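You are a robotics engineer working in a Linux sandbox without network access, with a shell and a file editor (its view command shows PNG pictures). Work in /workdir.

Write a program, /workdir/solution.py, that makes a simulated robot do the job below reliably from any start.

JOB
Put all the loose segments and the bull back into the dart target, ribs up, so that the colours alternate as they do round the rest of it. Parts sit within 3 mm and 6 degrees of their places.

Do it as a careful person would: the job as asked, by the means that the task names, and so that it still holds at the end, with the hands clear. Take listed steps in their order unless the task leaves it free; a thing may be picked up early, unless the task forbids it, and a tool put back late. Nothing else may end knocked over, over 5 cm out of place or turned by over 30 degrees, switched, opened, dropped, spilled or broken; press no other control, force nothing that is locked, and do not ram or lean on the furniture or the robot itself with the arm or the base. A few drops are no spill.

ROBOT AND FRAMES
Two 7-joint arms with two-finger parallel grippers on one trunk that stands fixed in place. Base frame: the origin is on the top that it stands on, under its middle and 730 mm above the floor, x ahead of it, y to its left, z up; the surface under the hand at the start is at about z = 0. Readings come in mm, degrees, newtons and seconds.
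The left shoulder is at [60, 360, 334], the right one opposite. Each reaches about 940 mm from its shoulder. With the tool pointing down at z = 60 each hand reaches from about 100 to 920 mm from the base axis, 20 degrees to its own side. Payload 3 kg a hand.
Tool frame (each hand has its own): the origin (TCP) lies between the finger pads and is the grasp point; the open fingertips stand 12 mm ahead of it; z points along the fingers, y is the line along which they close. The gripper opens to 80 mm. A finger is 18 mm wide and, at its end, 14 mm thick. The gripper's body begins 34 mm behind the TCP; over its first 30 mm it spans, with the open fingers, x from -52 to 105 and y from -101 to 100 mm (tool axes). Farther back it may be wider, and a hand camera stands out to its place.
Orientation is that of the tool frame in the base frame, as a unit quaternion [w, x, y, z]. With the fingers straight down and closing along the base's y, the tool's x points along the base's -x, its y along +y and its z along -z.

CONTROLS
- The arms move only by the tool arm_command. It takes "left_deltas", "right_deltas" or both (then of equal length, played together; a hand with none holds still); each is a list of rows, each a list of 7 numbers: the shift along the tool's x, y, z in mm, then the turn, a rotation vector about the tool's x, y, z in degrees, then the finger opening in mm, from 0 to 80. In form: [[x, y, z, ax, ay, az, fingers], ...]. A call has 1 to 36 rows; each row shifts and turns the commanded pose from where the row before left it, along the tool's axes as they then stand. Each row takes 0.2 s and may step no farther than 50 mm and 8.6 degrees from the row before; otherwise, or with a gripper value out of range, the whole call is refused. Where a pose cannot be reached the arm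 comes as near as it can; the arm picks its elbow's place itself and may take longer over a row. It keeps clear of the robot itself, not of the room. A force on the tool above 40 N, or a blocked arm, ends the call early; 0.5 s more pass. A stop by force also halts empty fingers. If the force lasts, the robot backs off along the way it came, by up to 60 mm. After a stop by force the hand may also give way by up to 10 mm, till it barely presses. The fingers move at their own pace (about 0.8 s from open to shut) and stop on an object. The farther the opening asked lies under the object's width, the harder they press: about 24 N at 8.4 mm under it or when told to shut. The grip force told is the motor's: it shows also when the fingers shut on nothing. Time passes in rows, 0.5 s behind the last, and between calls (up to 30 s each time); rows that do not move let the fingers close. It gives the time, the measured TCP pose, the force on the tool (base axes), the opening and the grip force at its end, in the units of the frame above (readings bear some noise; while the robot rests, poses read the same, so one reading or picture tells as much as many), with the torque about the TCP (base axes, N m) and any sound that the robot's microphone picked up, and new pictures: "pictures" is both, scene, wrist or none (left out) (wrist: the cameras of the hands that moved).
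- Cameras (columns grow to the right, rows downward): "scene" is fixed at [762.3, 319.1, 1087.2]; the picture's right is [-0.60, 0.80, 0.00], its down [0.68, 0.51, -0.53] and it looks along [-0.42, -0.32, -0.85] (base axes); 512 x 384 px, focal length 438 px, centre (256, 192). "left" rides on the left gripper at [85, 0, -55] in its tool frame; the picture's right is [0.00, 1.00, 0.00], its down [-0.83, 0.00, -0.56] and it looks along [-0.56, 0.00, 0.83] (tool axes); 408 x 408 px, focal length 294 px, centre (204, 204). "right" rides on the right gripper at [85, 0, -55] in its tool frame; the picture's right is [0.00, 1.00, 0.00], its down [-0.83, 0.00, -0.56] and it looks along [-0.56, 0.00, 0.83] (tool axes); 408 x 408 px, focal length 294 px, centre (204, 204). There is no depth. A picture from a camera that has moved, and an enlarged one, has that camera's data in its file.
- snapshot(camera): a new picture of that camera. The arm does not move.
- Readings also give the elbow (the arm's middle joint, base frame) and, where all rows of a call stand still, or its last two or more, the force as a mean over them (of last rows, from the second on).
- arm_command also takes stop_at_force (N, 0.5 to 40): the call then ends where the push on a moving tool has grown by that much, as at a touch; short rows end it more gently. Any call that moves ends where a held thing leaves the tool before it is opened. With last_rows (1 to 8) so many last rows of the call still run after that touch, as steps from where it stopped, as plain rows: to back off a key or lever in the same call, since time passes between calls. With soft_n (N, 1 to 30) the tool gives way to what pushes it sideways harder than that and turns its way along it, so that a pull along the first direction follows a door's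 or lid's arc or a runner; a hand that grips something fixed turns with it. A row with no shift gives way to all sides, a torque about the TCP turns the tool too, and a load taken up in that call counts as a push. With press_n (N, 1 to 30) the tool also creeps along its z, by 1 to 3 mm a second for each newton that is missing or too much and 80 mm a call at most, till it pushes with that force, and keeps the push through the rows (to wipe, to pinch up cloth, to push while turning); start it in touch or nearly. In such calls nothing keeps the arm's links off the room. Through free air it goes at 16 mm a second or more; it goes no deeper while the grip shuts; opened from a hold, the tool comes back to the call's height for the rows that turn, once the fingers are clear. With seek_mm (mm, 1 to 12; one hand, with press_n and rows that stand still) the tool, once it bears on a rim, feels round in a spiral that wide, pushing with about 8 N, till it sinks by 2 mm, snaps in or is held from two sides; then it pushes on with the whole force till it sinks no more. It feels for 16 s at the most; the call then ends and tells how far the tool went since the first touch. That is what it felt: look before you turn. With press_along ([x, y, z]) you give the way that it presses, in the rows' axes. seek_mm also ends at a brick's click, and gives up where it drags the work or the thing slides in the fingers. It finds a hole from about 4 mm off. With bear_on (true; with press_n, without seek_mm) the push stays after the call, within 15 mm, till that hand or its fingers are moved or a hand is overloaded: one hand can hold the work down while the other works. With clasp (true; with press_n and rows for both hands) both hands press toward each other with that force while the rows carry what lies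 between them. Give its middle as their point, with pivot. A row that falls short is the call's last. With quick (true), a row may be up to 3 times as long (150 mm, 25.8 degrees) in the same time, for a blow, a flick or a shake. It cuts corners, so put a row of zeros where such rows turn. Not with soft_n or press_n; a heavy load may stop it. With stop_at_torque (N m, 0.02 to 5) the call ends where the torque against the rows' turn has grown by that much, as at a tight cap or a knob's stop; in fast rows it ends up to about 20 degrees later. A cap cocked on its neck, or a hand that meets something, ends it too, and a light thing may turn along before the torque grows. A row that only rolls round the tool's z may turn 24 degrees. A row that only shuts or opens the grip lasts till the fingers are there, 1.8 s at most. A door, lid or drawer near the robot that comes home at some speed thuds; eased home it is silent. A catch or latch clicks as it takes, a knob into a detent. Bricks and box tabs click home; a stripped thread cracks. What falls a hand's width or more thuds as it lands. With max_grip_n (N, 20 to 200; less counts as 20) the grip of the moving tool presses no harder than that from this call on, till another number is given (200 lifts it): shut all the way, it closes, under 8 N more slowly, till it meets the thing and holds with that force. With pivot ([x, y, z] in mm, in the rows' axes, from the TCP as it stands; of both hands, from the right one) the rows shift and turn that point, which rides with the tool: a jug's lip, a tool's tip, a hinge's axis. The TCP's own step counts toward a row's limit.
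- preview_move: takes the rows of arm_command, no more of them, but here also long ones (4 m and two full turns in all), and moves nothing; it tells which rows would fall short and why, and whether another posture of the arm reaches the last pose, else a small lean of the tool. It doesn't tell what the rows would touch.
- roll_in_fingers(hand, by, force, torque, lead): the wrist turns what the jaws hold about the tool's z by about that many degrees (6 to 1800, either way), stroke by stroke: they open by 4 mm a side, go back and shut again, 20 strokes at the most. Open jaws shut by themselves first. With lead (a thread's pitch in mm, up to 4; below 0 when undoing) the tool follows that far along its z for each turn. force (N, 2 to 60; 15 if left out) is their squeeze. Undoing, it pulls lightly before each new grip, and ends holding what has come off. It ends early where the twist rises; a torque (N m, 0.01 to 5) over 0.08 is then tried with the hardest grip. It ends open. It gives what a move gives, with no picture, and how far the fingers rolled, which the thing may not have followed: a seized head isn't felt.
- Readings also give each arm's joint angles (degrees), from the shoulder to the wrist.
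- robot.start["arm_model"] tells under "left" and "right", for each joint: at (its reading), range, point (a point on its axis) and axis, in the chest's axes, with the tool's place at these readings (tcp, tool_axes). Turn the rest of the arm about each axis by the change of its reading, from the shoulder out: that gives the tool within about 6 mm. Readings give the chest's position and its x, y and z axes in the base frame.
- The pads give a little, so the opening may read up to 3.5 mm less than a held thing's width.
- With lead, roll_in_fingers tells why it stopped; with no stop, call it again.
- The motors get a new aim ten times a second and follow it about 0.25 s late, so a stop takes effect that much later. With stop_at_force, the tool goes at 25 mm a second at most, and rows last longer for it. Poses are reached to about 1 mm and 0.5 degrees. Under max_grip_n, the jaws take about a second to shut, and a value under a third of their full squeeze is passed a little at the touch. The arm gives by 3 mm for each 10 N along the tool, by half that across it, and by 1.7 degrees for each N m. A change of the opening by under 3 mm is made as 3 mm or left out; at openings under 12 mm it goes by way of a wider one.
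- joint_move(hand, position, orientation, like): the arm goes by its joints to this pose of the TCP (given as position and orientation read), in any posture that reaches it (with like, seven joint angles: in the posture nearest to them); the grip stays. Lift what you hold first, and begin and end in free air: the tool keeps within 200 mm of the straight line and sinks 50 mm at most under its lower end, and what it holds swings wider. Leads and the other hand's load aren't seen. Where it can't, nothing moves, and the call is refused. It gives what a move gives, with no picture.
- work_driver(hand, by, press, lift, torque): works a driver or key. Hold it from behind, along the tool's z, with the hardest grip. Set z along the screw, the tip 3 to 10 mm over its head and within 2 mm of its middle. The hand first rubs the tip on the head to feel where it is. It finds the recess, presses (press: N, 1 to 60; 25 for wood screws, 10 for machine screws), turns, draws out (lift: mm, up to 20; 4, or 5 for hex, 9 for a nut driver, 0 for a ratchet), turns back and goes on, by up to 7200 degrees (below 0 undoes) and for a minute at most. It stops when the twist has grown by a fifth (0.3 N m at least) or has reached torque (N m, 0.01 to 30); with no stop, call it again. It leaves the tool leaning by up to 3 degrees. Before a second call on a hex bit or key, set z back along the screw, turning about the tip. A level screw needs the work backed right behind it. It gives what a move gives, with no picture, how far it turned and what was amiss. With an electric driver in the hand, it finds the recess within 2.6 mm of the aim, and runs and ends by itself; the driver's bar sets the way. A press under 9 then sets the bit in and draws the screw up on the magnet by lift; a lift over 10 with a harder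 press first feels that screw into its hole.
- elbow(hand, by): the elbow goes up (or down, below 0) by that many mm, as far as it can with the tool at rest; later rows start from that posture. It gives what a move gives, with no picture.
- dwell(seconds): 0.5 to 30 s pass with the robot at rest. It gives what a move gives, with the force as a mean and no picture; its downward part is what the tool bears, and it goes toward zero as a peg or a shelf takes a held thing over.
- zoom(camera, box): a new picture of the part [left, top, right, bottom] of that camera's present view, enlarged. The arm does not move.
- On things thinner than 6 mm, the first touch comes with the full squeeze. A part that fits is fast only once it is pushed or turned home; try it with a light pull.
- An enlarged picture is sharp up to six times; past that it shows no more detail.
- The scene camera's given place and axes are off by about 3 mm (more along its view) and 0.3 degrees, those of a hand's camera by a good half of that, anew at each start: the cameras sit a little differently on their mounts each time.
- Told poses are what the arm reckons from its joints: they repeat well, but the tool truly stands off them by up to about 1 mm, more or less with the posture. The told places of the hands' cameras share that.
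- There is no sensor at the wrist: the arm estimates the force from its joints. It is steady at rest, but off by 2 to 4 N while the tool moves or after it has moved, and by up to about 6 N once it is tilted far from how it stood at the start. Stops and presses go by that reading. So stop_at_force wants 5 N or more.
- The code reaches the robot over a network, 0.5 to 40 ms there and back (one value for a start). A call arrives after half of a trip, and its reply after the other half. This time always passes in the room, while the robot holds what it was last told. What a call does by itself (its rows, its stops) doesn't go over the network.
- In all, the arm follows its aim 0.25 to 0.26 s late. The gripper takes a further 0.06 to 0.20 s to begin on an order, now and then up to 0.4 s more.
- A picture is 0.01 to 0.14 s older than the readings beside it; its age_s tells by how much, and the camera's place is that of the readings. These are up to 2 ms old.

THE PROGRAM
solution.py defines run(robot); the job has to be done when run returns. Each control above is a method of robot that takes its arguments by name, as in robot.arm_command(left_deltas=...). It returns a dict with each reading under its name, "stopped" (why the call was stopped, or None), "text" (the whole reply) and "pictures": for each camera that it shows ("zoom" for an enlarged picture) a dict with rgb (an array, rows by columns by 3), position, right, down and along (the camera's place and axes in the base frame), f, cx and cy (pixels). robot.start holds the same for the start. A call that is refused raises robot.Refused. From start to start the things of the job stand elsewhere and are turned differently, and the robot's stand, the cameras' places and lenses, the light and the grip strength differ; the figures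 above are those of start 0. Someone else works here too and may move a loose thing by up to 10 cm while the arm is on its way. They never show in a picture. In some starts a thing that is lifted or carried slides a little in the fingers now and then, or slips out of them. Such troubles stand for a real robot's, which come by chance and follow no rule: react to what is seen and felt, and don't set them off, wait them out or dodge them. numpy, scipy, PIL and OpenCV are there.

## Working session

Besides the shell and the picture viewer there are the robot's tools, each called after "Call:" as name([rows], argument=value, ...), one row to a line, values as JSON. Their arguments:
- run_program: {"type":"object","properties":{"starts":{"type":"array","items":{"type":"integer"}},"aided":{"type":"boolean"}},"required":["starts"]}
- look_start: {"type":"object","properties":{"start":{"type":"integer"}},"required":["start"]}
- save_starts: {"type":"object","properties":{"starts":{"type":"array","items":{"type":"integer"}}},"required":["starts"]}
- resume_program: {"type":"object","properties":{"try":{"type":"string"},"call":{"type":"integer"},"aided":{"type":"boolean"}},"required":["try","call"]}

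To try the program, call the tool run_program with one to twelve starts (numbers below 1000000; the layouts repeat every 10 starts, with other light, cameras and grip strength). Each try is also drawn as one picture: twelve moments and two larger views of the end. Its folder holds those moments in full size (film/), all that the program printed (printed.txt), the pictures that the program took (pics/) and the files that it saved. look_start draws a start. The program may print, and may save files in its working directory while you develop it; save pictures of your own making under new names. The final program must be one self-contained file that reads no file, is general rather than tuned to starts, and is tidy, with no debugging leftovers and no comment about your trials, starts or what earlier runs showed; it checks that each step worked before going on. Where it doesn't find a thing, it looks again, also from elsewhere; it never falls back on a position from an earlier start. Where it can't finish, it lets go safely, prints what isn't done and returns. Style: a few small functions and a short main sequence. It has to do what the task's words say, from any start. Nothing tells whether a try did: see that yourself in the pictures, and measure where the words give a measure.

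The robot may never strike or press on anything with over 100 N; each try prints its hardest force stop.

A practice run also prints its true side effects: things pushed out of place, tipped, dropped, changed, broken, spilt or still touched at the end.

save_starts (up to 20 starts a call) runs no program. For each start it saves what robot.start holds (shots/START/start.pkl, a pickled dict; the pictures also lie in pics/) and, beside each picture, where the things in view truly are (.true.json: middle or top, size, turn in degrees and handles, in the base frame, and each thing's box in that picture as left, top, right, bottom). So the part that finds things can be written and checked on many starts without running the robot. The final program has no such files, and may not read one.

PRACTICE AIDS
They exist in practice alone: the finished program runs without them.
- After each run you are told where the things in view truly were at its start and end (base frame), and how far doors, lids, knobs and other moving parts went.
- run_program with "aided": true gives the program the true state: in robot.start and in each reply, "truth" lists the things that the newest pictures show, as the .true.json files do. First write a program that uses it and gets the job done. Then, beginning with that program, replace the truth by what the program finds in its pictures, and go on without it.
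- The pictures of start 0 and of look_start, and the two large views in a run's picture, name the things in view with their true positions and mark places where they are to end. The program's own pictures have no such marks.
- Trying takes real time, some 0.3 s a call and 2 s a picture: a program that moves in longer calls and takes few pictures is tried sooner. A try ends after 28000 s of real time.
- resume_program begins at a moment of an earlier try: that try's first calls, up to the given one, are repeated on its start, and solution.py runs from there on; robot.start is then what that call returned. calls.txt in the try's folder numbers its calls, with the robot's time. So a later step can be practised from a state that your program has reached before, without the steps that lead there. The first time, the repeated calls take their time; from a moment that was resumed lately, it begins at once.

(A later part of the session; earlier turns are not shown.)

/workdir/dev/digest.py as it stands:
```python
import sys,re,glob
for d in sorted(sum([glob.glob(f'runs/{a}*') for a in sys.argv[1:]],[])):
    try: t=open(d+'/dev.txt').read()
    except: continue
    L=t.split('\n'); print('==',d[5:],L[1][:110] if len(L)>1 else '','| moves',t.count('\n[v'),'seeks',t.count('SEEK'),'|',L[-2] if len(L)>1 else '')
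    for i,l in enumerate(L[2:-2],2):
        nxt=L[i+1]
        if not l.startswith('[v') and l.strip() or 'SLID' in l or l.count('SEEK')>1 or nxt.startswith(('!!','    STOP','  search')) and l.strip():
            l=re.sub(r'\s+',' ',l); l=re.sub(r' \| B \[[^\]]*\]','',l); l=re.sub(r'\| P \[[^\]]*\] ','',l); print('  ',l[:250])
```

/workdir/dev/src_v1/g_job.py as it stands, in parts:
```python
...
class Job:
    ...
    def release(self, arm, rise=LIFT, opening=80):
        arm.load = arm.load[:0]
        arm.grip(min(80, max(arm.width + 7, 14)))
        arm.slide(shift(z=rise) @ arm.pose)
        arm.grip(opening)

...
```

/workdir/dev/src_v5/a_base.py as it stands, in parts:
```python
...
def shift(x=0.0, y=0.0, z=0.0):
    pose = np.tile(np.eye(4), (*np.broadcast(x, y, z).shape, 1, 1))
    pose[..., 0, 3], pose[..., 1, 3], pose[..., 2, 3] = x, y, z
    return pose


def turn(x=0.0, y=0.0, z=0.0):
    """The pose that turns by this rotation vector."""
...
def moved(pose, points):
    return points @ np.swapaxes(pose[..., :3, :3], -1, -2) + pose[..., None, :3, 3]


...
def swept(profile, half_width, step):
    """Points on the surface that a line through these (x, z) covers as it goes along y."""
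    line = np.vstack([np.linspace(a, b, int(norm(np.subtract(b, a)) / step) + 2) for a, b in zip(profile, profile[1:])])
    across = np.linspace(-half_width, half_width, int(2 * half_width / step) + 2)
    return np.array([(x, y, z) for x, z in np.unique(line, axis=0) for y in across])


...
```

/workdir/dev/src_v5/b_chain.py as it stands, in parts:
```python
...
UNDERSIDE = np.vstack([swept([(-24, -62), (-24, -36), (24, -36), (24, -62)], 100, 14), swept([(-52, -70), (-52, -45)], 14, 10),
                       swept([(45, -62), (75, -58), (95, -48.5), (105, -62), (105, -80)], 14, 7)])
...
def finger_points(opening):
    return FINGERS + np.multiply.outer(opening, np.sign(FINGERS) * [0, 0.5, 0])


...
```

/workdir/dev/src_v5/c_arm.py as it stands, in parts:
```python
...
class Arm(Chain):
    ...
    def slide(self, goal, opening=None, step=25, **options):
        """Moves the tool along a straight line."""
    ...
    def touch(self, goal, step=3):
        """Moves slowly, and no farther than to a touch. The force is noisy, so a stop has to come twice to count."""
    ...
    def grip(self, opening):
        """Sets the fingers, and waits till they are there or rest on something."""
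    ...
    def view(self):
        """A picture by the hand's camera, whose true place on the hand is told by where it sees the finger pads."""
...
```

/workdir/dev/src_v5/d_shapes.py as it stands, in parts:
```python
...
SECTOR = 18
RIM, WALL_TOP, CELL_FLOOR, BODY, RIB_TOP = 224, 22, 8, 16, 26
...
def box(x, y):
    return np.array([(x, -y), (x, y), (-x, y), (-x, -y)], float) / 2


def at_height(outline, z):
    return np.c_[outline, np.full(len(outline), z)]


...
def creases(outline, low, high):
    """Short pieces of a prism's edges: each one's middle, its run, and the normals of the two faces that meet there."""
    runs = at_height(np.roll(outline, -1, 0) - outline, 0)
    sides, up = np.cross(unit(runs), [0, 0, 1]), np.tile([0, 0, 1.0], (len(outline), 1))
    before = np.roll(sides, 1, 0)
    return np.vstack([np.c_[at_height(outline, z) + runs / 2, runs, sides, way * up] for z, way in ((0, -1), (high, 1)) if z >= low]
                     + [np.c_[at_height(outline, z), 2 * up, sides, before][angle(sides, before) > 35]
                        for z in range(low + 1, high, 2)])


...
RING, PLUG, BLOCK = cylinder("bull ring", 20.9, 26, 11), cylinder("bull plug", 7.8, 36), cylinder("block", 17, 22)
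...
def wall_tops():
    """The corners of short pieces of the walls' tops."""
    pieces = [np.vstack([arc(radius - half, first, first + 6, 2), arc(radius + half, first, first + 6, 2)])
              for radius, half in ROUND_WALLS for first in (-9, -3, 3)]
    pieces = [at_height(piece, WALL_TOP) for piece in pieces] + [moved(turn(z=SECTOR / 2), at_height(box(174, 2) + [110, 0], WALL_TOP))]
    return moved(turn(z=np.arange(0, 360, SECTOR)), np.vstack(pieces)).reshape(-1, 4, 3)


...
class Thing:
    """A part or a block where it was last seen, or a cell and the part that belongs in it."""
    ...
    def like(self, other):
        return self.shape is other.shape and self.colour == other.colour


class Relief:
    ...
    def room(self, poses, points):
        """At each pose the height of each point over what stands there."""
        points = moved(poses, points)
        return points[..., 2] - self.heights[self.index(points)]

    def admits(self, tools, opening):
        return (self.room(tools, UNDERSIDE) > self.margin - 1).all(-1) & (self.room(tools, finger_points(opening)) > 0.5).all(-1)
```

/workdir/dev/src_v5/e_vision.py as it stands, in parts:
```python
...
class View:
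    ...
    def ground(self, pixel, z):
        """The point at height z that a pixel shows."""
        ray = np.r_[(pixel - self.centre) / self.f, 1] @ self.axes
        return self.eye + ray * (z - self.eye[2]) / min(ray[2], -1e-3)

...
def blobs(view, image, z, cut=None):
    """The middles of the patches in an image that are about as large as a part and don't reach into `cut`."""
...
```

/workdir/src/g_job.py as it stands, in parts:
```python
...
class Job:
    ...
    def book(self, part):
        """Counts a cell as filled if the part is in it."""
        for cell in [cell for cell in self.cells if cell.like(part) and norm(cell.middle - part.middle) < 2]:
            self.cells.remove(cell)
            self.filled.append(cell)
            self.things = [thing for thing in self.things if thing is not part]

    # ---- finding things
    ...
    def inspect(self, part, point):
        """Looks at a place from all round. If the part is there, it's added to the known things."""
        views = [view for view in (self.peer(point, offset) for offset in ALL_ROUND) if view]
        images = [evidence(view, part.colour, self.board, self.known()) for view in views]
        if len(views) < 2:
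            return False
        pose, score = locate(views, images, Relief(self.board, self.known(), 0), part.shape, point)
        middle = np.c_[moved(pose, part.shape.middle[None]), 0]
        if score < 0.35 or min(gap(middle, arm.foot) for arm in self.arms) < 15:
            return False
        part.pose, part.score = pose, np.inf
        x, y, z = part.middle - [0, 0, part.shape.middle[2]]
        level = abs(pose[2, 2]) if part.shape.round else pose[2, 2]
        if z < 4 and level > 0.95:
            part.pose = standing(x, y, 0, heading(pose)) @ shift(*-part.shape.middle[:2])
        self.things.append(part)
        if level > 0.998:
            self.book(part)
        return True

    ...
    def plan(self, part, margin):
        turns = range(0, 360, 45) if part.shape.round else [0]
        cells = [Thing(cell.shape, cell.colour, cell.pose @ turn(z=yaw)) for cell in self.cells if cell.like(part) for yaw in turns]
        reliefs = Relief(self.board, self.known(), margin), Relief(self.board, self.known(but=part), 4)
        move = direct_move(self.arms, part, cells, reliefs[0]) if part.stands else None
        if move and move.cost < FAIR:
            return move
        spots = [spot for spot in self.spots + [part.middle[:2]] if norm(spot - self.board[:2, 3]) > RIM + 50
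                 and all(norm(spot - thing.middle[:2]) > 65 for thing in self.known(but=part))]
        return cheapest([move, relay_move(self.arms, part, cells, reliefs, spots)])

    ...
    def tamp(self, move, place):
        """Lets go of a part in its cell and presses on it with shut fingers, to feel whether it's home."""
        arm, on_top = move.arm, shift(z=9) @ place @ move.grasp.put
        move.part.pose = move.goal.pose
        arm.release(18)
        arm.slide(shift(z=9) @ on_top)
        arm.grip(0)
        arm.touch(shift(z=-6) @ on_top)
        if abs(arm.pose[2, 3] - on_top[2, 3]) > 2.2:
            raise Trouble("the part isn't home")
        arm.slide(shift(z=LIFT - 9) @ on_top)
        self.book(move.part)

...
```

```bash
cd /workdir; ls runs | tail -12; grep -n -B3 -A14 "isn't home" runs/031_start53/dev.txt | cut -c1-260 | head -60; python dev/digest.py 031 | cut -c1-220 | head -80
```

```text
030_start49
030_start56
031_start50
031_start51
031_start52
031_start53
031_start54
031_start57
031_start58
031_start59
031_start65
031_start66
10-[v28 t299 c192] red long ring segment at 347, 210 l y0 l13>13 w20/32 c2.5 -> [ 163.  -106.5]  refit [-0.4  0.1  0.1] .80 .07 .40 .07 T0.3 w19.2 | P [0.3 0.1 0.1 0.1 0.3 0.5] | P [ 0.3 -0.1 -0.3 -0.2 -0.1 -0.9] | B [ 1.  -2.5  1.1] 0.84 T1.7 T5.7
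11-[v31 t336 c216] green long ring segment at 291, 142 r y180 l0>0 w20/32 c2.5 -> [181.6 -50.7]  refit [-0.3  0.3 -1.7] .66 .17 .37 .12 T0.3 w19.2 | P [-0.3  0.1  0.7  0.1 -0.7 -0.2] | P [-0.4  0.1 -0.   0.1 -0.  -0.1] | B [ 0.6 -5.6 -0.1] 0.81 T0.6 T6.3
12-[v34 t375 c242] green long ring segment at 271, -386 l y270 l-13>-13 w8/20 c1.7 -> [ 162.5 -165.3]  refit [-5.7  3.7  0.3] .79 .12 .36 .10 T-0.6 w7.3 | P [-0.3 -0.5  0.8 -0.2  0.7  0.8] | P [-0.1 -1.   0.5 -0.2  0.2  0.4] | B [ 1.  -2.   0.1] 0.66 T0.9 T0.5
13:!! green long ring segment at 163, -165: the part isn't home
14-
15-  search green long ring segment at 163, -165 c 274 v 37
16-   locate 5 views 0.61
17-   inspect [ 163.3 -168.3   22. ] True v 43 [ 164.1 -169.2   20.7] x,z [-9.9 -1.7  0.1] [-0.   0.6 10. ]
18-[v43 t454 c296] green bull ring at 555, -533 r y180 l13>13 w42/54 c1.2 -> [ 348.4 -137.4]  refit [-2.7 -0.4 -3.1] .86 T-0.4 w40.7 | P [ 1.9  0.2  0.5  0.3 -2.4 -0.1] | P [-0.4 -0.   0.2  0.   0.4  0. ] | B [ 0.8 -3.3  1. ] 0.75 T1.7 T5.9
19-[v46 t514 c321] green short ring segment at 454, -506 r y270 l-13>-13 w8/20 c2.5 -> [246.4 -84.3]  refit [ 2.5 -3.1 -0.8] .72 .28 .43 .16 T-1.0 w7.3 | P [-0.4 -0.5  0.5  0.1  0.4  0.2] | P [ 0.2 -1.4  0.8 -0.2  0.2  0.4] | B [ 0.5 -3.9  0.5] 0.65 T0.2 T6.2
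20-[v49 t550 c346] green short ring segment at 284, 219 r y90 l26>26 w8/20 c4.0 -> [ 234.7 -154.5]  refit [ 0.7  0.2 -0. ] .80 .26 .48 .47 T0.3 w7.2 | P [ 0.  -0.1 -0.2 -0.1 -0.1  0.2] | P [ 0.1  0.7  1.4  0.1 -0.1 -0.7] | B [ 1.  -4.5  1.1] 0.78 T15.3 SEEK [-
21-[v52 t588 c374] red short ring segment at 166, 90 r y270 l-21>-21 w8/20 c3.9 -> [ 235.  -118.5]  refit [ 1.  -0.6  0.4] .79 .17 .52 .14 T0.2 w7.3 | P [-0.1 -0.4  1.4  0.1 -0.1  0.3] | P [ 0.4 -0.8 -0.1 -0.4  0.1  0.8] | B [ 0.8 -3.9  0.6] 0.55 T0.6 T6.3
22-[v55 t630 c398] red bull plug at 412, 93 l y45 l0>0 w16/28 c0.0 -> [ 348.4 -137.4]  refit [-1.  -5.2  0.2] .69 T0.1 w15.1 | P [ 0.4  0.4  0.5  1.8 -1.6  0. ] | P [-0.3  0.4  0.4 -0.3  0.6  0. ] | B [ 0.6 -2.9 -0.2] 0.73 T14.3 SEEK [0.1 0.  0.7] T6.2
23-[v58 t672 c422] black wide segment at 194, -628 r y0 l22>22 w49/61 c9.5 -> [290.2 140.9] RELAY refit [ 1.7  0.1 -0.4] .95 .34 .31 .37 T-0.2 w47.7 T3.6 refit [-0.3 -0.3 -0.2] .92 .30 .25 .32
24-[v60 t712 c445] black wide segment at 291, 141 l y180 l-21>-21 w8/20 c2.2 -> [ 212.9 -205.1]  refit [-0.9  0.3  0.6] .77 .32 .21 .20 T0.3 w7.2 | P [-0.2  0.1  0.3  0.1  0.6 -0.1] | P [ 0.7  0.1 -0.4  0.2 -0.3  0.2] | B [ 1.7 -3.3 -0.4] 0.71 T0.3 T6.1
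25-[v63 t754 c471] yellow wide segment at 73, 154 r y90 l-6>-6 w53/80 c14.6 -> [191.7 188.3] RELAY refit [ 0.2  1.3 -1. ] .94 .38 .36 .32 T0.0 w51.7 T3.1 refit [ 0.9 -0.2 -2.6] .90 .42 .30 .30
26-[v65 t795 c490] yellow wide segment at 191, 189 r y0 l26>26 w8/20 c6.0 -> [ 198.6 -159.9]  refit [-0.9 -0.8  0.8] .89 .33 .30 .39 T0.8 w7.2 | P [ 0.7  0.1  0.4  0.2 -0.1 -0.2] | P [ 0.8 -0.2  1.1  0.  -1.   0. ] | B [ 0.3 -4.6  1.7] 0.77 T1.0 T6.4
27-[v68 t828 c513] red long ring segment at 207, -509 r y90 l62>62 w8/21 c11.5 -> [291.8 139.9] RELAY refit [-3.4  1.2  1.1] .87 .11 .44 .10 T0.1 w7.5 T3.1 refit [ 0.4  0.6 -0.3] .71 .13 .37 .10
== 031_start50 survey 10 views 18 parts 4 blocks [] | moves 21 seeks 2 | wall 523 cpu 71 robot 908
   [v13 t95 c65] yellow wide segment at 320, -683 r y90 l13>13 w24/36 c2.5 -> [ 262.7 -121.2] refit [ 0.8 -1.1 0.1] .85 .19 .37 .23 T-0.6 w23.1 | P SLID [-0. 0.9 -3.3 -1. 0. -0.1] 0.79 T0.9 T5.9
   [v28 t286 c188] black narrow segment at 240, 308 r y90 l26>26 w24/36 c5.3 -> [ 329.6 -224.7] refit [ 0.2 0.1 -0.4] .95 .05 .52 .05 T-0.1 w23.1 | P SLID [ 0.3 -0.1 -5.5 -0.8 -0.3 0.2] 0.85 T0.1 T6.2
== 031_start51 survey 10 views 19 parts 4 blocks ['black narrow segment at 143, -46 0.32'] | moves 26 seeks 2 | wall 738 cpu 134 robot 1127
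   [v16 t134 c88] yellow narrow segment at 385, 145 l y90 l0>0 w24/36 c0.9 -> [ 274.6 -151.7] refit [0. 0. 0.] .11 .11 .22 .13
    search yellow narrow segment at 385, 145 c 94 v 17
    locate 5 views 0.93
    inspect [439.8 114.9 22. ] True v 23 [435.3 111.6 13. ] x,z [9.9 1.4 0. ] [ 0. 0. 10.]
   [v34 t325 c198] red long ring segment at 464, 201 l y0 l0>0 w20/32 c0.0 -> [ 164.5 -110.2] refit [ 1.1 -1.7 0.1] .77 .13 .33 .14 T0.6 w19.2 0.79 T0.2
    STOP 372 call 221 stopped in row 6 (left hand): the force on the tool passed its limit at 40 N (the readings are from after the stop); the commanded pose is now the measured one [ 163.5 -111.8 46.2] 0.0
    T6.1
   [v46 t498 c302] green short ring segment at 497, -574 r y90 l13>13 w8/20 c1.9 -> [247.8 -87.5] refit [ 0.2 -1.2 -0.4] .85 .32 .50 .33 T-0.8 w7.3 0.72 T1.7
    STOP 532 call 324 stopped in row 5 (right hand): the force on the tool passed its limit at 40 N (the readings are from after the stop); the commanded pose is now the measured one [247.7 -87.5 48.1] 0.0
    T6.4
   [v73 t912 c556] black narrow segment at 143, -46 l y93 l-21>-22 w24/54 c13.9 -> [461.4 200. ] RELAY refit [ 0. -0. -0.] .12 .20 .22 .23
    search black narrow segment at 143, -46 c 559 v 74
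    locate 5 views -0.35
    inspect [149.2 -32.3 22. ] False v 80 x,z [-3.6 -9.3 0. ] [ 0. 0. 10.]
== 031_start52 survey 17 views 18 parts 4 blocks ['black wide segment at 526, -467 0.33'] | moves 27 seeks 4 | wall 746 cpu 130 robot 1157
   [v18 t94 c67] black wide segment at 523, -466 r y0 l26>26 w8/20 c4.7 -> [ 249.1 -165.7] refit [-0. 0.4 0.6] .57 .45 .35 .39 T9.0
   !! black wide segment at 523, -466: the fingers don't get down to the part
    search black wide segment at 523, -466 c 75 v 19
    locate 5 views 0.85
    inspect [ 527. -464.1 22. ] True v 25 [ 530.5 -461.5 13. ] x,z [ 4.4 -9. 0. ] [ 0. 0. 10.]
   [v86 t1014 c625] black wide segment at 186, -655 r y180 l26>26 w47/60 c7.4 -> [540.4 89.4] RELAY refit [ 0. -0. 0.] .13 .10 .10 .18
    search black wide segment at 186, -655 c 632 v 87
    locate 5 views 0.95
    inspect [ 153.5 -699.7 22. ] True v 93 [ 152.4 -699. 13. ] x,z [ 4.5 -8.9 0. ] [ 0. 0. 10.]
== 031_start53 survey 10 views 18 parts 4 blocks [] | moves 22 seeks 3 | wall 850 cpu 205 robot 1191
   [v19 t178 c111] black narrow segment at 301, -523 r y270 l26>26 w24/36 c7.8 -> [ 273. -124.8] refit [ 3.6 -2.3 0.1] .93 .12 .23 .07 T0.1 w23.2 | P SLID [ 0.2 -0.7 -3.3 -0. 0.1 -0.5] 0.83 T0.4 T6.0
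   [v34 t375 c242] green long ring segment at 271, -386 l y270 l-13>-13 w8/20 c1.7 -> [ 162.5 -165.3] refit [-5.7 3.7 0.3] .79 .12 .36 .10 T-0.6 w7.3 0.66 T0.9 T0.5
   !! green long ring segment at 163, -165: the part isn't home
    search green long ring segment at 163, -165 c 274 v 37
    locate 5 views 0.61
    inspect [ 163.3 -168.3 22. ] True v 43 [ 164.1 -169.2 20.7] x,z [-9.9 -1.7 0.1] [-0. 0.6 10. ]
   [v75 t953 c582] red short ring segment at 293, 138 l y270 l13>13 w8/20 c2.5 -> [ 245.6 -188.8] refit [-0.4 -1.4 0.8] .87 .19 .46 .32 T0.5 w7.3 0.71 T0.5 T5.9
    search green long ring segment at 163, -170 c 613 v 79
    locate 5 views 0.57
    inspect [ 163.7 -168.1 22. ] True v 85 [ 163.9 -167.2 22.6] x,z [-9.9 -1.4 0.1] [ 0.2 -0.8 10. ]
    search green long ring segment at 163, -166 c 638 v 86
    locate 5 views 0.57
    inspect [ 163.6 -168.2 22. ] True v 92 [ 163.9 -167.3 22.3] x,z [-9.9 -1.4 -0.1] [ 0.1 -0.9 10. ]
    search green long ring segment at 163, -166 c 661 v 93
    locate 5 views 0.57
    inspect [ 163.8 -168.4 22. ] True v 99 [ 163.6 -167. 22.5] x,z [-9.9 -1.4 -0.1] [-0. -0.8 10. ]
   !! not done: green long ring segment at 163, -165
== 031_start54 survey 10 views 18 parts 4 blocks [] | moves 23 seeks 4 | wall 620 cpu 98 robot 1023
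== 031_start57 survey 10 views 18 parts 4 blocks [] | moves 30 seeks 4 | wall 904 cpu 183 robot 1465
   [v16 t132 c89] yellow narrow segment at 456, 80 l y270 l0>0 w24/36 c0.3 -> [ 281.5 -155.1] refit [ 1.1 -0. -0. ] .91 .13 .21 .05 T0.4 w23.2 | P [-0.5 0. 0.2 0.4 0.2 0.2]
    STOP 172 call 102 stopped (left hand): the held thing left the tool; the commanded pose is now the measured one [ 330.8 -110.7 78.9] 0.0
   !! yellow narrow segment at 457, 80: the part slipped out
    search yellow narrow segment at 331, -110 c 105 v 18
    locate 5 views 0.91
    inspect [349.8 -83.8 22. ] True v 24 [365.4 -71.2 46.7] x,z [-7.1 -7.1 0. ] [ 0.2 -0.1 10. ]
   [v24 t208 c128] yellow narrow segment at 357, -79 l y180 l2>2 w20/32 c2.4 -> [445.3 82.3] RELAY T0.3 T0.5 w19.1 T3.3
    search yellow narrow segment at 445, 82 c 145 v 24
    locate 5 views 0.92
    inspect [445.6 80.8 22. ] True v 30 [455. 76.3 13. ] x,z [-8.6 5.1 0. ] [ 0. 0. 10.]
   [v59 t681 c412] red short ring segment at 96, 45 r y270 l-34>-34 w16/28 c7.6 -> [445.3 82.3] RELAY refit [-1.6 -0.5 -1.6] .67 .16 .47 .32 T-0.1 w14.2
    STOP 719 call 426 stopped (right hand): the held thing left the tool; the commanded pose is now the measured one [270.2 117.4 64. ] 0.0
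   !! red short ring segment at 98, 45: the part slipped out
    search red short ring segment at 260, 107 c 429 v 60
    locate 5 views 0.95
    inspect [296.6 116.6 22. ] True v 66 [298. 115.2 8.2] x,z [-0.1 0.2 10. ] [-4.1 -9.1 0.2]
   [v66 t750 c448] red short ring segment at 303, 127 l y315 l52>-34 w35/47 c7.9 -> [455.2 77.1] RELAY T0.7 T0.6 w33.9 T3.6
    search red short ring segment at 455, 77 c 466 v 66
    locate 5 views 0.92
    inspect [456.2 77.1 22. ] True v 72 [457. 76.8 13. ] x,z [ 7.3 -6.9 0. ] [ 0. 0. 10.]
   [v100 t1272 c740] red short ring segment at 446, 81 l y270 l0>0 w8/20 c2.1 -> [ 247.2 -242. ] refit [ 0.2 -0.6 -0.1] .84 .19 .54 .16 T0.4 w7.0 | P [-0.5 0.1 0.3 -0.2 0.5 0.6]
    STOP 1301 call 756 stopped (left hand): the held thing left the tool; the commanded pose is now the measured one [393.7 -79.2 80.7] 0.0
   !! red short ring segment at 447, 80: the part slipped out
    search red short ring segment at 394, -79 c 759 v 102
    locate 5 views 0.86
    inspect [396.2 -51.3 22. ] True v 108 [394.1 -50.6 31.4] x,z [ 0. 0.2 -10. ] [-5.2 8.5 0.2]
   [v108 t1337 c780] red short ring segment at 401, -62 r y212 l38>-34 w33/46 c14.0 -> [446.5 79.9] RELAY T0.4 T0.2 w31.9 T1.5
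    search red short ring segment at 447, 80 c 799 v 108
    locate 5 views 0.93
    inspect [449.3 81.9 22. ] True v 114 [450.7 82. 13. ] x,z [-8.6 -5.1 0. ] [ 0. 0. 10.]
== 031_start58 survey 10 views 19 parts 4 blocks ['black narrow segment at 173, -64 0.27'] | moves 24 seeks 5 | wall 690 cpu 116 robot 1057
   [v33 t354 c228] red long ring segment at 499, 267 l y180 l0>0 w20/32 c0.0 -> [214.5 -60.7] refit [ 0. -0. 0.6] .76 .27 .42 .20 T1.0 w19.1 | P [ 0. -0. 0.6 0.1 -0.5 -0.2]
```

```bash
cd /workdir; sed -n '/^25[5-9] \|^26[0-9] \|^27[0-6] /p' runs/031_start53/calls_dev.txt | cut -c1-250
```

```text
255 396.6 l arm_command {} goal [ 273.  -392.2   30.7  159.9   68.4  -18.2] miss [-0.2 -0.3 -0.5] 0.2 q [ 52.5  69.5  31.8  63.5 -23.7  48.  -54.5] F [-0.1, -2.9, 0.2] w 7.3 
256 397.6 l arm_command {} goal [ 273.  -392.2   78.7  159.9   68.4  -18.2] miss [-0.2 -0.1 -1.1] 0.2 q [ 51.2  64.1  33.   66.6 -22.7  50.6 -53.9] F [1.1, -0.3, -1.6] w 7.3 
258 399.5 l joint_move {} goal [ 267.7 -312.9   85.4  136.5  103.8  -15.6] miss [-0.2  0.4 -0.1] 0.2 q [ 49.   45.2  25.1  98.6 -18.5  30.  -24.6] F [-2.3, -2.3, -0.9] w 7.3 
259 400.7 l joint_move {} goal [ 213.1 -249.1   86.   124.3  116.2  -12. ] miss [-0.2 -0.6  0.4] 0.4 q [ 52.2  34.1  21.9 117.5 -24.9  20.   -2.1] F [0.2, -2.1, -1.7] w 7.3 
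260 402.0 l joint_move {} goal [ 162.5 -165.    86.7  110.7  128.6  -12.6] miss [-0.3  0.5 -0.4] 0.3 q [ 55.5  22.9  18.7 136.7 -31.2  10.2  20.5] F [-1.7, -1.7, -0.1] w 7.3 
262 403.0 l arm_command {} goal [ 164.2 -169.4   67.6  111.5  128.   -14.2] miss [-0.1 -0.3  0.1] 0.2 q [ 56.7  26.5  16.6 135.1 -32.7   7.4  20.8] F [-0.7, -2.2, 0.8] w 7.3 
263 407.9 l arm_command {'stop_at_force': 5} goal [ 164.2 -169.4   37.6  111.5  128.   -14.2] miss [-0.8  0.  11.2] 0.2 q [ 59.8  29.2  13.2 134.1 -34.6   5.3  22.6] F [-1.3, 0.7, -0.4] w 7.3 stopped in row 22 (left hand): the force on the tool chang
264 410.8 l arm_command {'stop_at_force': 5} goal [ 164.2 -169.4   37.6  111.5  128.   -14.2] miss [0.2 0.3 0.9] 0.2 q [ 61.   30.8  11.5 133.6 -35.3   3.5  23.3] F [-3.2, -0.3, 1.1] w 7.3 
265 411.8 l arm_command {} goal [ 164.2 -169.4   37.6  111.5  128.   -14.2] miss [ 0.6 -0.2 -0.4] 0.2 q [ 61.7  31.   10.8 133.4 -35.6   3.4  23.7] F [-0.7, -2.0, 1.6] w 14.8 
266 412.5 l arm_command {} goal [ 164.8 -169.6   55.2  111.3  128.   -14.4] miss [1.1 0.1 0.3] 0.1 q [ 58.7  28.2  14.1 134.6 -34.1   5.5  22.1] F [-2.1, -3.1, -2.4] w 14.8 
267 413.2 l arm_command {} goal [ 163.9 -168.2   56.7  110.2  129.   -12.6] miss [ 0.9 -0.2 -0.1] 0.4 q [ 60.6  27.7  12.7 134.6 -34.1   6.4  24.1] F [0.8, -0.3, -0.5] w 14.8 
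268 414.1 l arm_command {} goal [ 163.9 -168.2   56.7  110.2  129.   -12.6] miss [ 1.  -0.2 -0. ] 0.4 q [ 60.6  27.7  12.7 134.5 -34.    6.4  24. ] F [0.8, -0.2, -0.5] w 13.9 
269 414.9 l arm_command {} goal [ 163.9 -168.2   56.7  110.2  129.   -12.6] miss [ 1.  -0.2 -0.1] 0.4 q [ 60.6  27.7  12.7 134.5 -34.    6.4  24. ] F [0.8, -0.3, -0.3] w 13.9 
270 416.9 l arm_command {'stop_at_force': 5} goal [ 163.9 -168.2   41.7  110.2  129.   -12.6] miss [ 0.8 -0.2  0.6] 0.4 q [ 62.5  29.8  10.4 133.8 -35.3   4.6  25.1] F [0.8, -3.1, -0.5] w 7.4 stopped in row 6 (left hand): the force on the tool change
271 417.7 l arm_command {'stop_at_force': 5} goal [ 163.9 -168.2   41.7  110.2  129.   -12.6] miss [-0.3 -0.2  0.5] 0.2 q [ 62.9  29.8  10.3 133.6 -35.3   5.2  25.3] F [0.1, -2.5, 0.0] w 7.3 
272 418.6 l arm_command {} goal [ 163.9 -168.2   41.7  110.2  129.   -12.6] miss [-0.1  0.   0.2] 0.5 q [ 64.1  29.7   9.1 133.7 -35.9   4.7  26.1] F [-2.0, -0.6, -0.4] w 14.3 
273 419.7 l arm_command {} goal [ 163.8 -168.2  109.7  109.8  128.7  -12.3] miss [-0.3  0.4  0.2] 0.1 q [ 53.6  19.6  21.4 137.3 -27.4  12.5  18.4] F [0.0, -2.1, -1.1] w 14.3 
274 421.0 l arm_command {} goal [ 163.8 -168.2  109.7  109.8  128.7  -12.3] miss [-0.3  0.3  0. ] 0.1 q [ 53.6  19.6  21.4 137.3 -27.3  12.5  18.3] F [0.2, -2.1, -0.9] w 80.0 
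275 423.4 l joint_move {} goal [456.2  14.  283.2  64.3 146.3  17.1] miss [-0.5 -0.1 -0.4] 0.1 q [ 38.6  -5.3   5.7 136.7 -29.1  38.   18.5] F [0.5, -1.6, 0.9] w 80.0 
276 425.0 l joint_move {} goal [508.3 330.7 426.1  11.9 163.7  22. ] miss [-0.5 -0.3  0. ] 0.3 q [ 37.8 -30.5 -23.8 135.8 -33.   64.5  19.7] F [-0.1, -0.4, 0.9] w 80.0 
```

```bash
cd /workdir; sed -n '/^21[5-9] \|^22[0-3] /p' runs/031_start51/calls_dev.txt | cut -c1-290 | sed 's/q \[[^]]*\]//'; echo; sed -n '/^31[8-9] \|^32[0-6] /p' runs/031_start51/calls_dev.txt | cut -c1-290 | sed 's/q \[[^]]*\]//'; echo; grep -c "passed its limit" runs/03[01]*/dev.txt | tr '\n' ' '; grep -h -i "hardest" runs/031*/*.txt | head
```

```text
215 360.5 l arm_command {} goal [ 164.  -110.6   67.   -13.9 -178.7   -0.2] miss [-0.1 -0.2 -0.3] 0.2  F [-2.9, -2.0, 0.1] w 19.2 
216 367.2 l arm_command {'stop_at_force': 5} goal [ 164.  -110.6   37.   -13.9 -178.7   -0.2] miss [-0.  -0.4  0.2] 0.3  F [-2.3, -1.2, 2.4] w 19.2 
217 368.1 l arm_command {} goal [ 164.  -110.6   37.   -13.9 -178.7   -0.2] miss [-0.  -0.4  0.1] 0.3  F [-2.4, -0.9, 1.4] w 26.2 
218 368.8 l arm_command {} goal [ 164.  -111.    55.1  -14.2 -178.9   -0.2] miss [-0.2  0.3  0.3] 0.0  F [-2.4, -0.8, -2.5] w 26.2 
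219 369.6 l arm_command {} goal [ 163.5 -110.5   55.    14.3  179.4    0. ] miss [ 0.6 -0.   0.1] 0.2  F [-2.6, 0.0, -1.4] w 26.2 
220 370.7 l arm_command {} goal [ 163.5 -110.5   55.    14.3  179.4    0. ] miss [-0.3 -0.6  0.4] 0.2  F [-2.4, -0.4, -1.7] w 0.0 
221 372.2 l arm_command {'stop_at_force': 5} goal [ 163.5 -110.5   40.    14.3  179.4    0. ] miss [ 0.  -1.3  6.2] 0.1  F [-2.5, -0.5, -0.2] w 0.0 stopped in row 6 (left hand): the force on the tool passed its limit a
222 373.3 l arm_command {'stop_at_force': 5} goal [ 163.5 -110.5   40.    14.3  179.4    0. ] miss [ 0.1 -1.4  6.1] 0.1  F [-2.8, -0.9, 0.0] w 0.0 stopped in row 3 (left hand): the force on the tool changed by as much
223 374.2 l arm_command {} goal [ 163.5 -110.5   85.    14.3  179.4    0. ] miss [-0.8  0.7 -0.4] 0.1  F [-1.1, -1.5, -2.0] w 0.0 

318 519.8 r arm_command {} goal [ 247.7  -87.6   69.4   88.2 -144.     9.6] miss [-0.1  0.5 -0.3] 0.2  F [-2.8, -0.9, 0.2] w 7.3 
319 526.5 r arm_command {'stop_at_force': 5} goal [ 247.7  -87.6   39.4   88.2 -144.     9.6] miss [0.3 0.2 1.7] 0.1  F [-1.0, -1.4, -1.3] w 7.3 
320 528.0 r arm_command {} goal [ 247.7  -87.6   39.4   88.2 -144.     9.6] miss [0.3 0.2 1.7] 0.1  F [-1.1, -1.4, -1.3] w 14.3 
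321 528.7 r arm_command {} goal [ 248.   -87.4   59.1   88.1 -144.     9.7] miss [-0.3 -0.1  1.7] 0.1  F [-1.8, -1.0, -1.1] w 14.3 
322 529.4 r arm_command {} goal [ 247.6  -87.8   56.7   87.8 -143.9   10. ] miss [0.2 0.6 1.9] 0.1  F [-2.7, -0.8, 0.2] w 14.3 
323 530.3 r arm_command {} goal [ 247.6  -87.8   56.7   87.8 -143.9   10. ] miss [-0.2  0.1  1.9] 0.1  F [-2.7, -0.8, 0.2] w 0.0 
324 531.8 r arm_command {'stop_at_force': 5} goal [ 247.6  -87.8   41.7   87.8 -143.9   10. ] miss [0.1 0.3 6.4] 0.1  F [-0.5, 0.8, -0.3] w 0.0 stopped in row 5 (right hand): the force on the tool passed its limit 
325 532.8 r arm_command {'stop_at_force': 5} goal [ 247.6  -87.8   41.7   87.8 -143.9   10. ] miss [0.2 0.4 6.4] 0.1  F [-1.1, 0.6, -0.2] w 0.0 stopped in row 2 (right hand): the force on the tool changed by as muc
326 533.7 r arm_command {} goal [ 247.6  -87.8   86.7   87.8 -143.9   10. ] miss [-0.6 -0.1 -0.6] 0.1  F [-0.8, 0.1, -2.5] w 0.0 

runs/030_start36/dev.txt:0 runs/030_start40/dev.txt:0 runs/030_start41/dev.txt:0 runs/030_start42/dev.txt:0 runs/030_start43/dev.txt:0 runs/030_start44/dev.txt:0 runs/030_start47/dev.txt:0 runs/030_start48/dev.txt:0 runs/030_start49/dev.txt:0 runs/030_start56/dev.txt:1 runs/031_start50/dev.txt:0 runs/031_start51/dev.txt:2 runs/031_start52/dev.txt:0 runs/031_start53/dev.txt:0 runs/031_start54/dev.txt:0 runs/031_start57/dev.txt:0 runs/031_start58/dev.txt:0 runs/031_start59/dev.txt:0 runs/031_start65/dev.txt:0 runs/031_start66/dev.txt:0 
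```

```bash
cd /workdir; for d in runs/03[01]*; do grep -B1 "passed its limit\|the force on the tool pas" $d/calls_dev.txt | sed 's/q \[[^]]*\]//' | cut -c1-200 | sed "s|^|${d#runs/} |"; done; ls runs/031_start51
```

```text
030_start56 273 428.6 l arm_command {'stop_at_force': 5} goal [ 232.5 -105.1   37.  -153.3  -92.8   -0.2] miss [ 0.3  0.1 -0. ] 0.2  F [-1.7, 1.7, 4.6] w 7.2 
030_start56 274 429.5 l arm_command {} goal [ 232.5 -105.1   37.  -153.3  -92.8   -0.2] miss [-0.6  1.3 -0.4] 0.1  F [-0.9, 0.2, 2.1] w 14.0 stopped in row 1 (left hand): the force on the tool passed its limit a
031_start51 220 370.7 l arm_command {} goal [ 163.5 -110.5   55.    14.3  179.4    0. ] miss [-0.3 -0.6  0.4] 0.2  F [-2.4, -0.4, -1.7] w 0.0 
031_start51 221 372.2 l arm_command {'stop_at_force': 5} goal [ 163.5 -110.5   40.    14.3  179.4    0. ] miss [ 0.  -1.3  6.2] 0.1  F [-2.5, -0.5, -0.2] w 0.0 stopped in row 6 (left hand): the force on the tool 
031_start51 --
031_start51 323 530.3 r arm_command {} goal [ 247.6  -87.8   56.7   87.8 -143.9   10. ] miss [-0.2  0.1  1.9] 0.1  F [-2.7, -0.8, 0.2] w 0.0 
031_start51 324 531.8 r arm_command {'stop_at_force': 5} goal [ 247.6  -87.8   41.7   87.8 -143.9   10. ] miss [0.1 0.3 6.4] 0.1  F [-0.5, 0.8, -0.3] w 0.0 stopped in row 5 (right hand): the force on the tool pas
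calls.txt
calls_dev.txt
dev.txt
film
film.png
log.pkl
pics
printed.txt
solution.py
```

```bash
cd /workdir; cp -r src dev/src_v6; python - <<'EOF'
import re
def sub(path, old, new):
    s = open(path).read(); assert s.count(old) == 1, (path, old, s.count(old)); open(path, "w").write(s.replace(old, new))
sub("src/g_job.py", """        for cell in [cell for cell in self.cells if cell.like(part) and norm(cell.middle - part.middle) < 2]:
            self.cells.remove(cell)
            self.filled.append(cell)
            self.things = [thing for thing in self.things if thing is not part]
""", """        for cell in [cell for cell in self.cells if cell.like(part)]:
            if (abs(cell.middle - part.middle) < [6, 6, 2]).all():
                self.cells.remove(cell)
                self.filled.append(cell)
                self.things = [thing for thing in self.things if thing is not part]
""")
sub("src/g_job.py", "        if level > 0.998:\n", "        if level > 0.995:\n")
sub("src/g_job.py", """        arm.release(18)
        arm.slide(shift(z=9) @ on_top)
        arm.grip(0)
        arm.touch(shift(z=-6) @ on_top)
""", """        arm.slide(shift(z=1.5) @ arm.pose)         # fingers that bear on the part would slip down beside it and wedge it
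        arm.release(17)
        arm.slide(shift(z=9) @ on_top)
        arm.grip(0)
        arm.touch(shift(z=-6) @ on_top, step=1)
""")
sub("src/g_job.py", """        cells = [Thing(cell.shape, cell.colour, cell.pose @ turn(z=yaw)) for cell in self.cells if cell.like(part) for yaw in turns]
""", """        cells = [Thing(cell.shape, cell.colour, cell.pose @ turn(z=yaw))
                 for cell in self.cells if cell.like(part) for yaw in turns]
""")
sub("src/d_shapes.py", """    return np.vstack([np.c_[at_height(outline, z) + runs / 2, runs, sides, way * up] for z, way in ((0, -1), (high, 1)) if z >= low]
""", """    return np.vstack([np.c_[at_height(outline, z) + runs / 2, runs, sides, way * up]
                      for z, way in ((0, -1), (high, 1)) if z >= low]
""")
sub("src/d_shapes.py", """    pieces = [at_height(piece, WALL_TOP) for piece in pieces] + [moved(turn(z=SECTOR / 2), at_height(box(174, 2) + [110, 0], WALL_TOP))]
    return moved(turn(z=np.arange(0, 360, SECTOR)), np.vstack(pieces)).reshape(-1, 4, 3)
""", """    spoke = moved(turn(z=SECTOR / 2), at_height(box(174, 2) + [110, 0], WALL_TOP))
    corners = np.vstack([at_height(np.vstack(pieces), WALL_TOP), spoke])
    return moved(turn(z=np.arange(0, 360, SECTOR)), corners).reshape(-1, 4, 3)
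""")
sub("src/d_shapes.py", """        return (self.room(tools, UNDERSIDE) > self.margin - 1).all(-1) & (self.room(tools, finger_points(opening)) > 0.5).all(-1)
""", """        return ((self.room(tools, UNDERSIDE) > self.margin - 1).all(-1)
                & (self.room(tools, finger_points(opening)) > 0.5).all(-1))
""")
EOF
awk 'length > 126 {print FILENAME": "FNR": "length}' src/*.py; sed -n 15p src/b_chain.py; sed -n 235p src/e_vision.py
```

```text
src/b_chain.py: 15: 127
src/e_vision.py: 235: 128
UNDERSIDE = np.vstack([swept([(-24, -62), (-24, -36), (24, -36), (24, -62)], 100, 14), swept([(-52, -70), (-52, -45)], 14, 10),
    blocks = [Thing(BLOCK, "wood", shift(*view.ground(pixel, 18)[:2]), 1) for pixel in blobs(view, view.tints["wood"], 18, cut)]
```

```bash
cd /workdir; python - <<'EOF'
def sub(path, old, new):
    s = open(path).read(); assert s.count(old) == 1, (path, old, s.count(old)); open(path, "w").write(s.replace(old, new))
sub("src/b_chain.py", """100, 14), swept([(-52, -70), (-52, -45)], 14, 10),
""", """100, 14),
                       swept([(-52, -70), (-52, -45)], 14, 10),
""")
sub("src/e_vision.py", """    blocks = [Thing(BLOCK, "wood", shift(*view.ground(pixel, 18)[:2]), 1) for pixel in blobs(view, view.tints["wood"], 18, cut)]
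""", """    blocks = [Thing(BLOCK, "wood", shift(*view.ground(pixel, 18)[:2]), 1)
              for pixel in blobs(view, view.tints["wood"], 18, cut)]
""")
EOF
awk 'length > 126 {print FILENAME": "FNR": "length}' src/*.py; ./build.sh "CAP=1800"
```

```text
1517 solution.py
```

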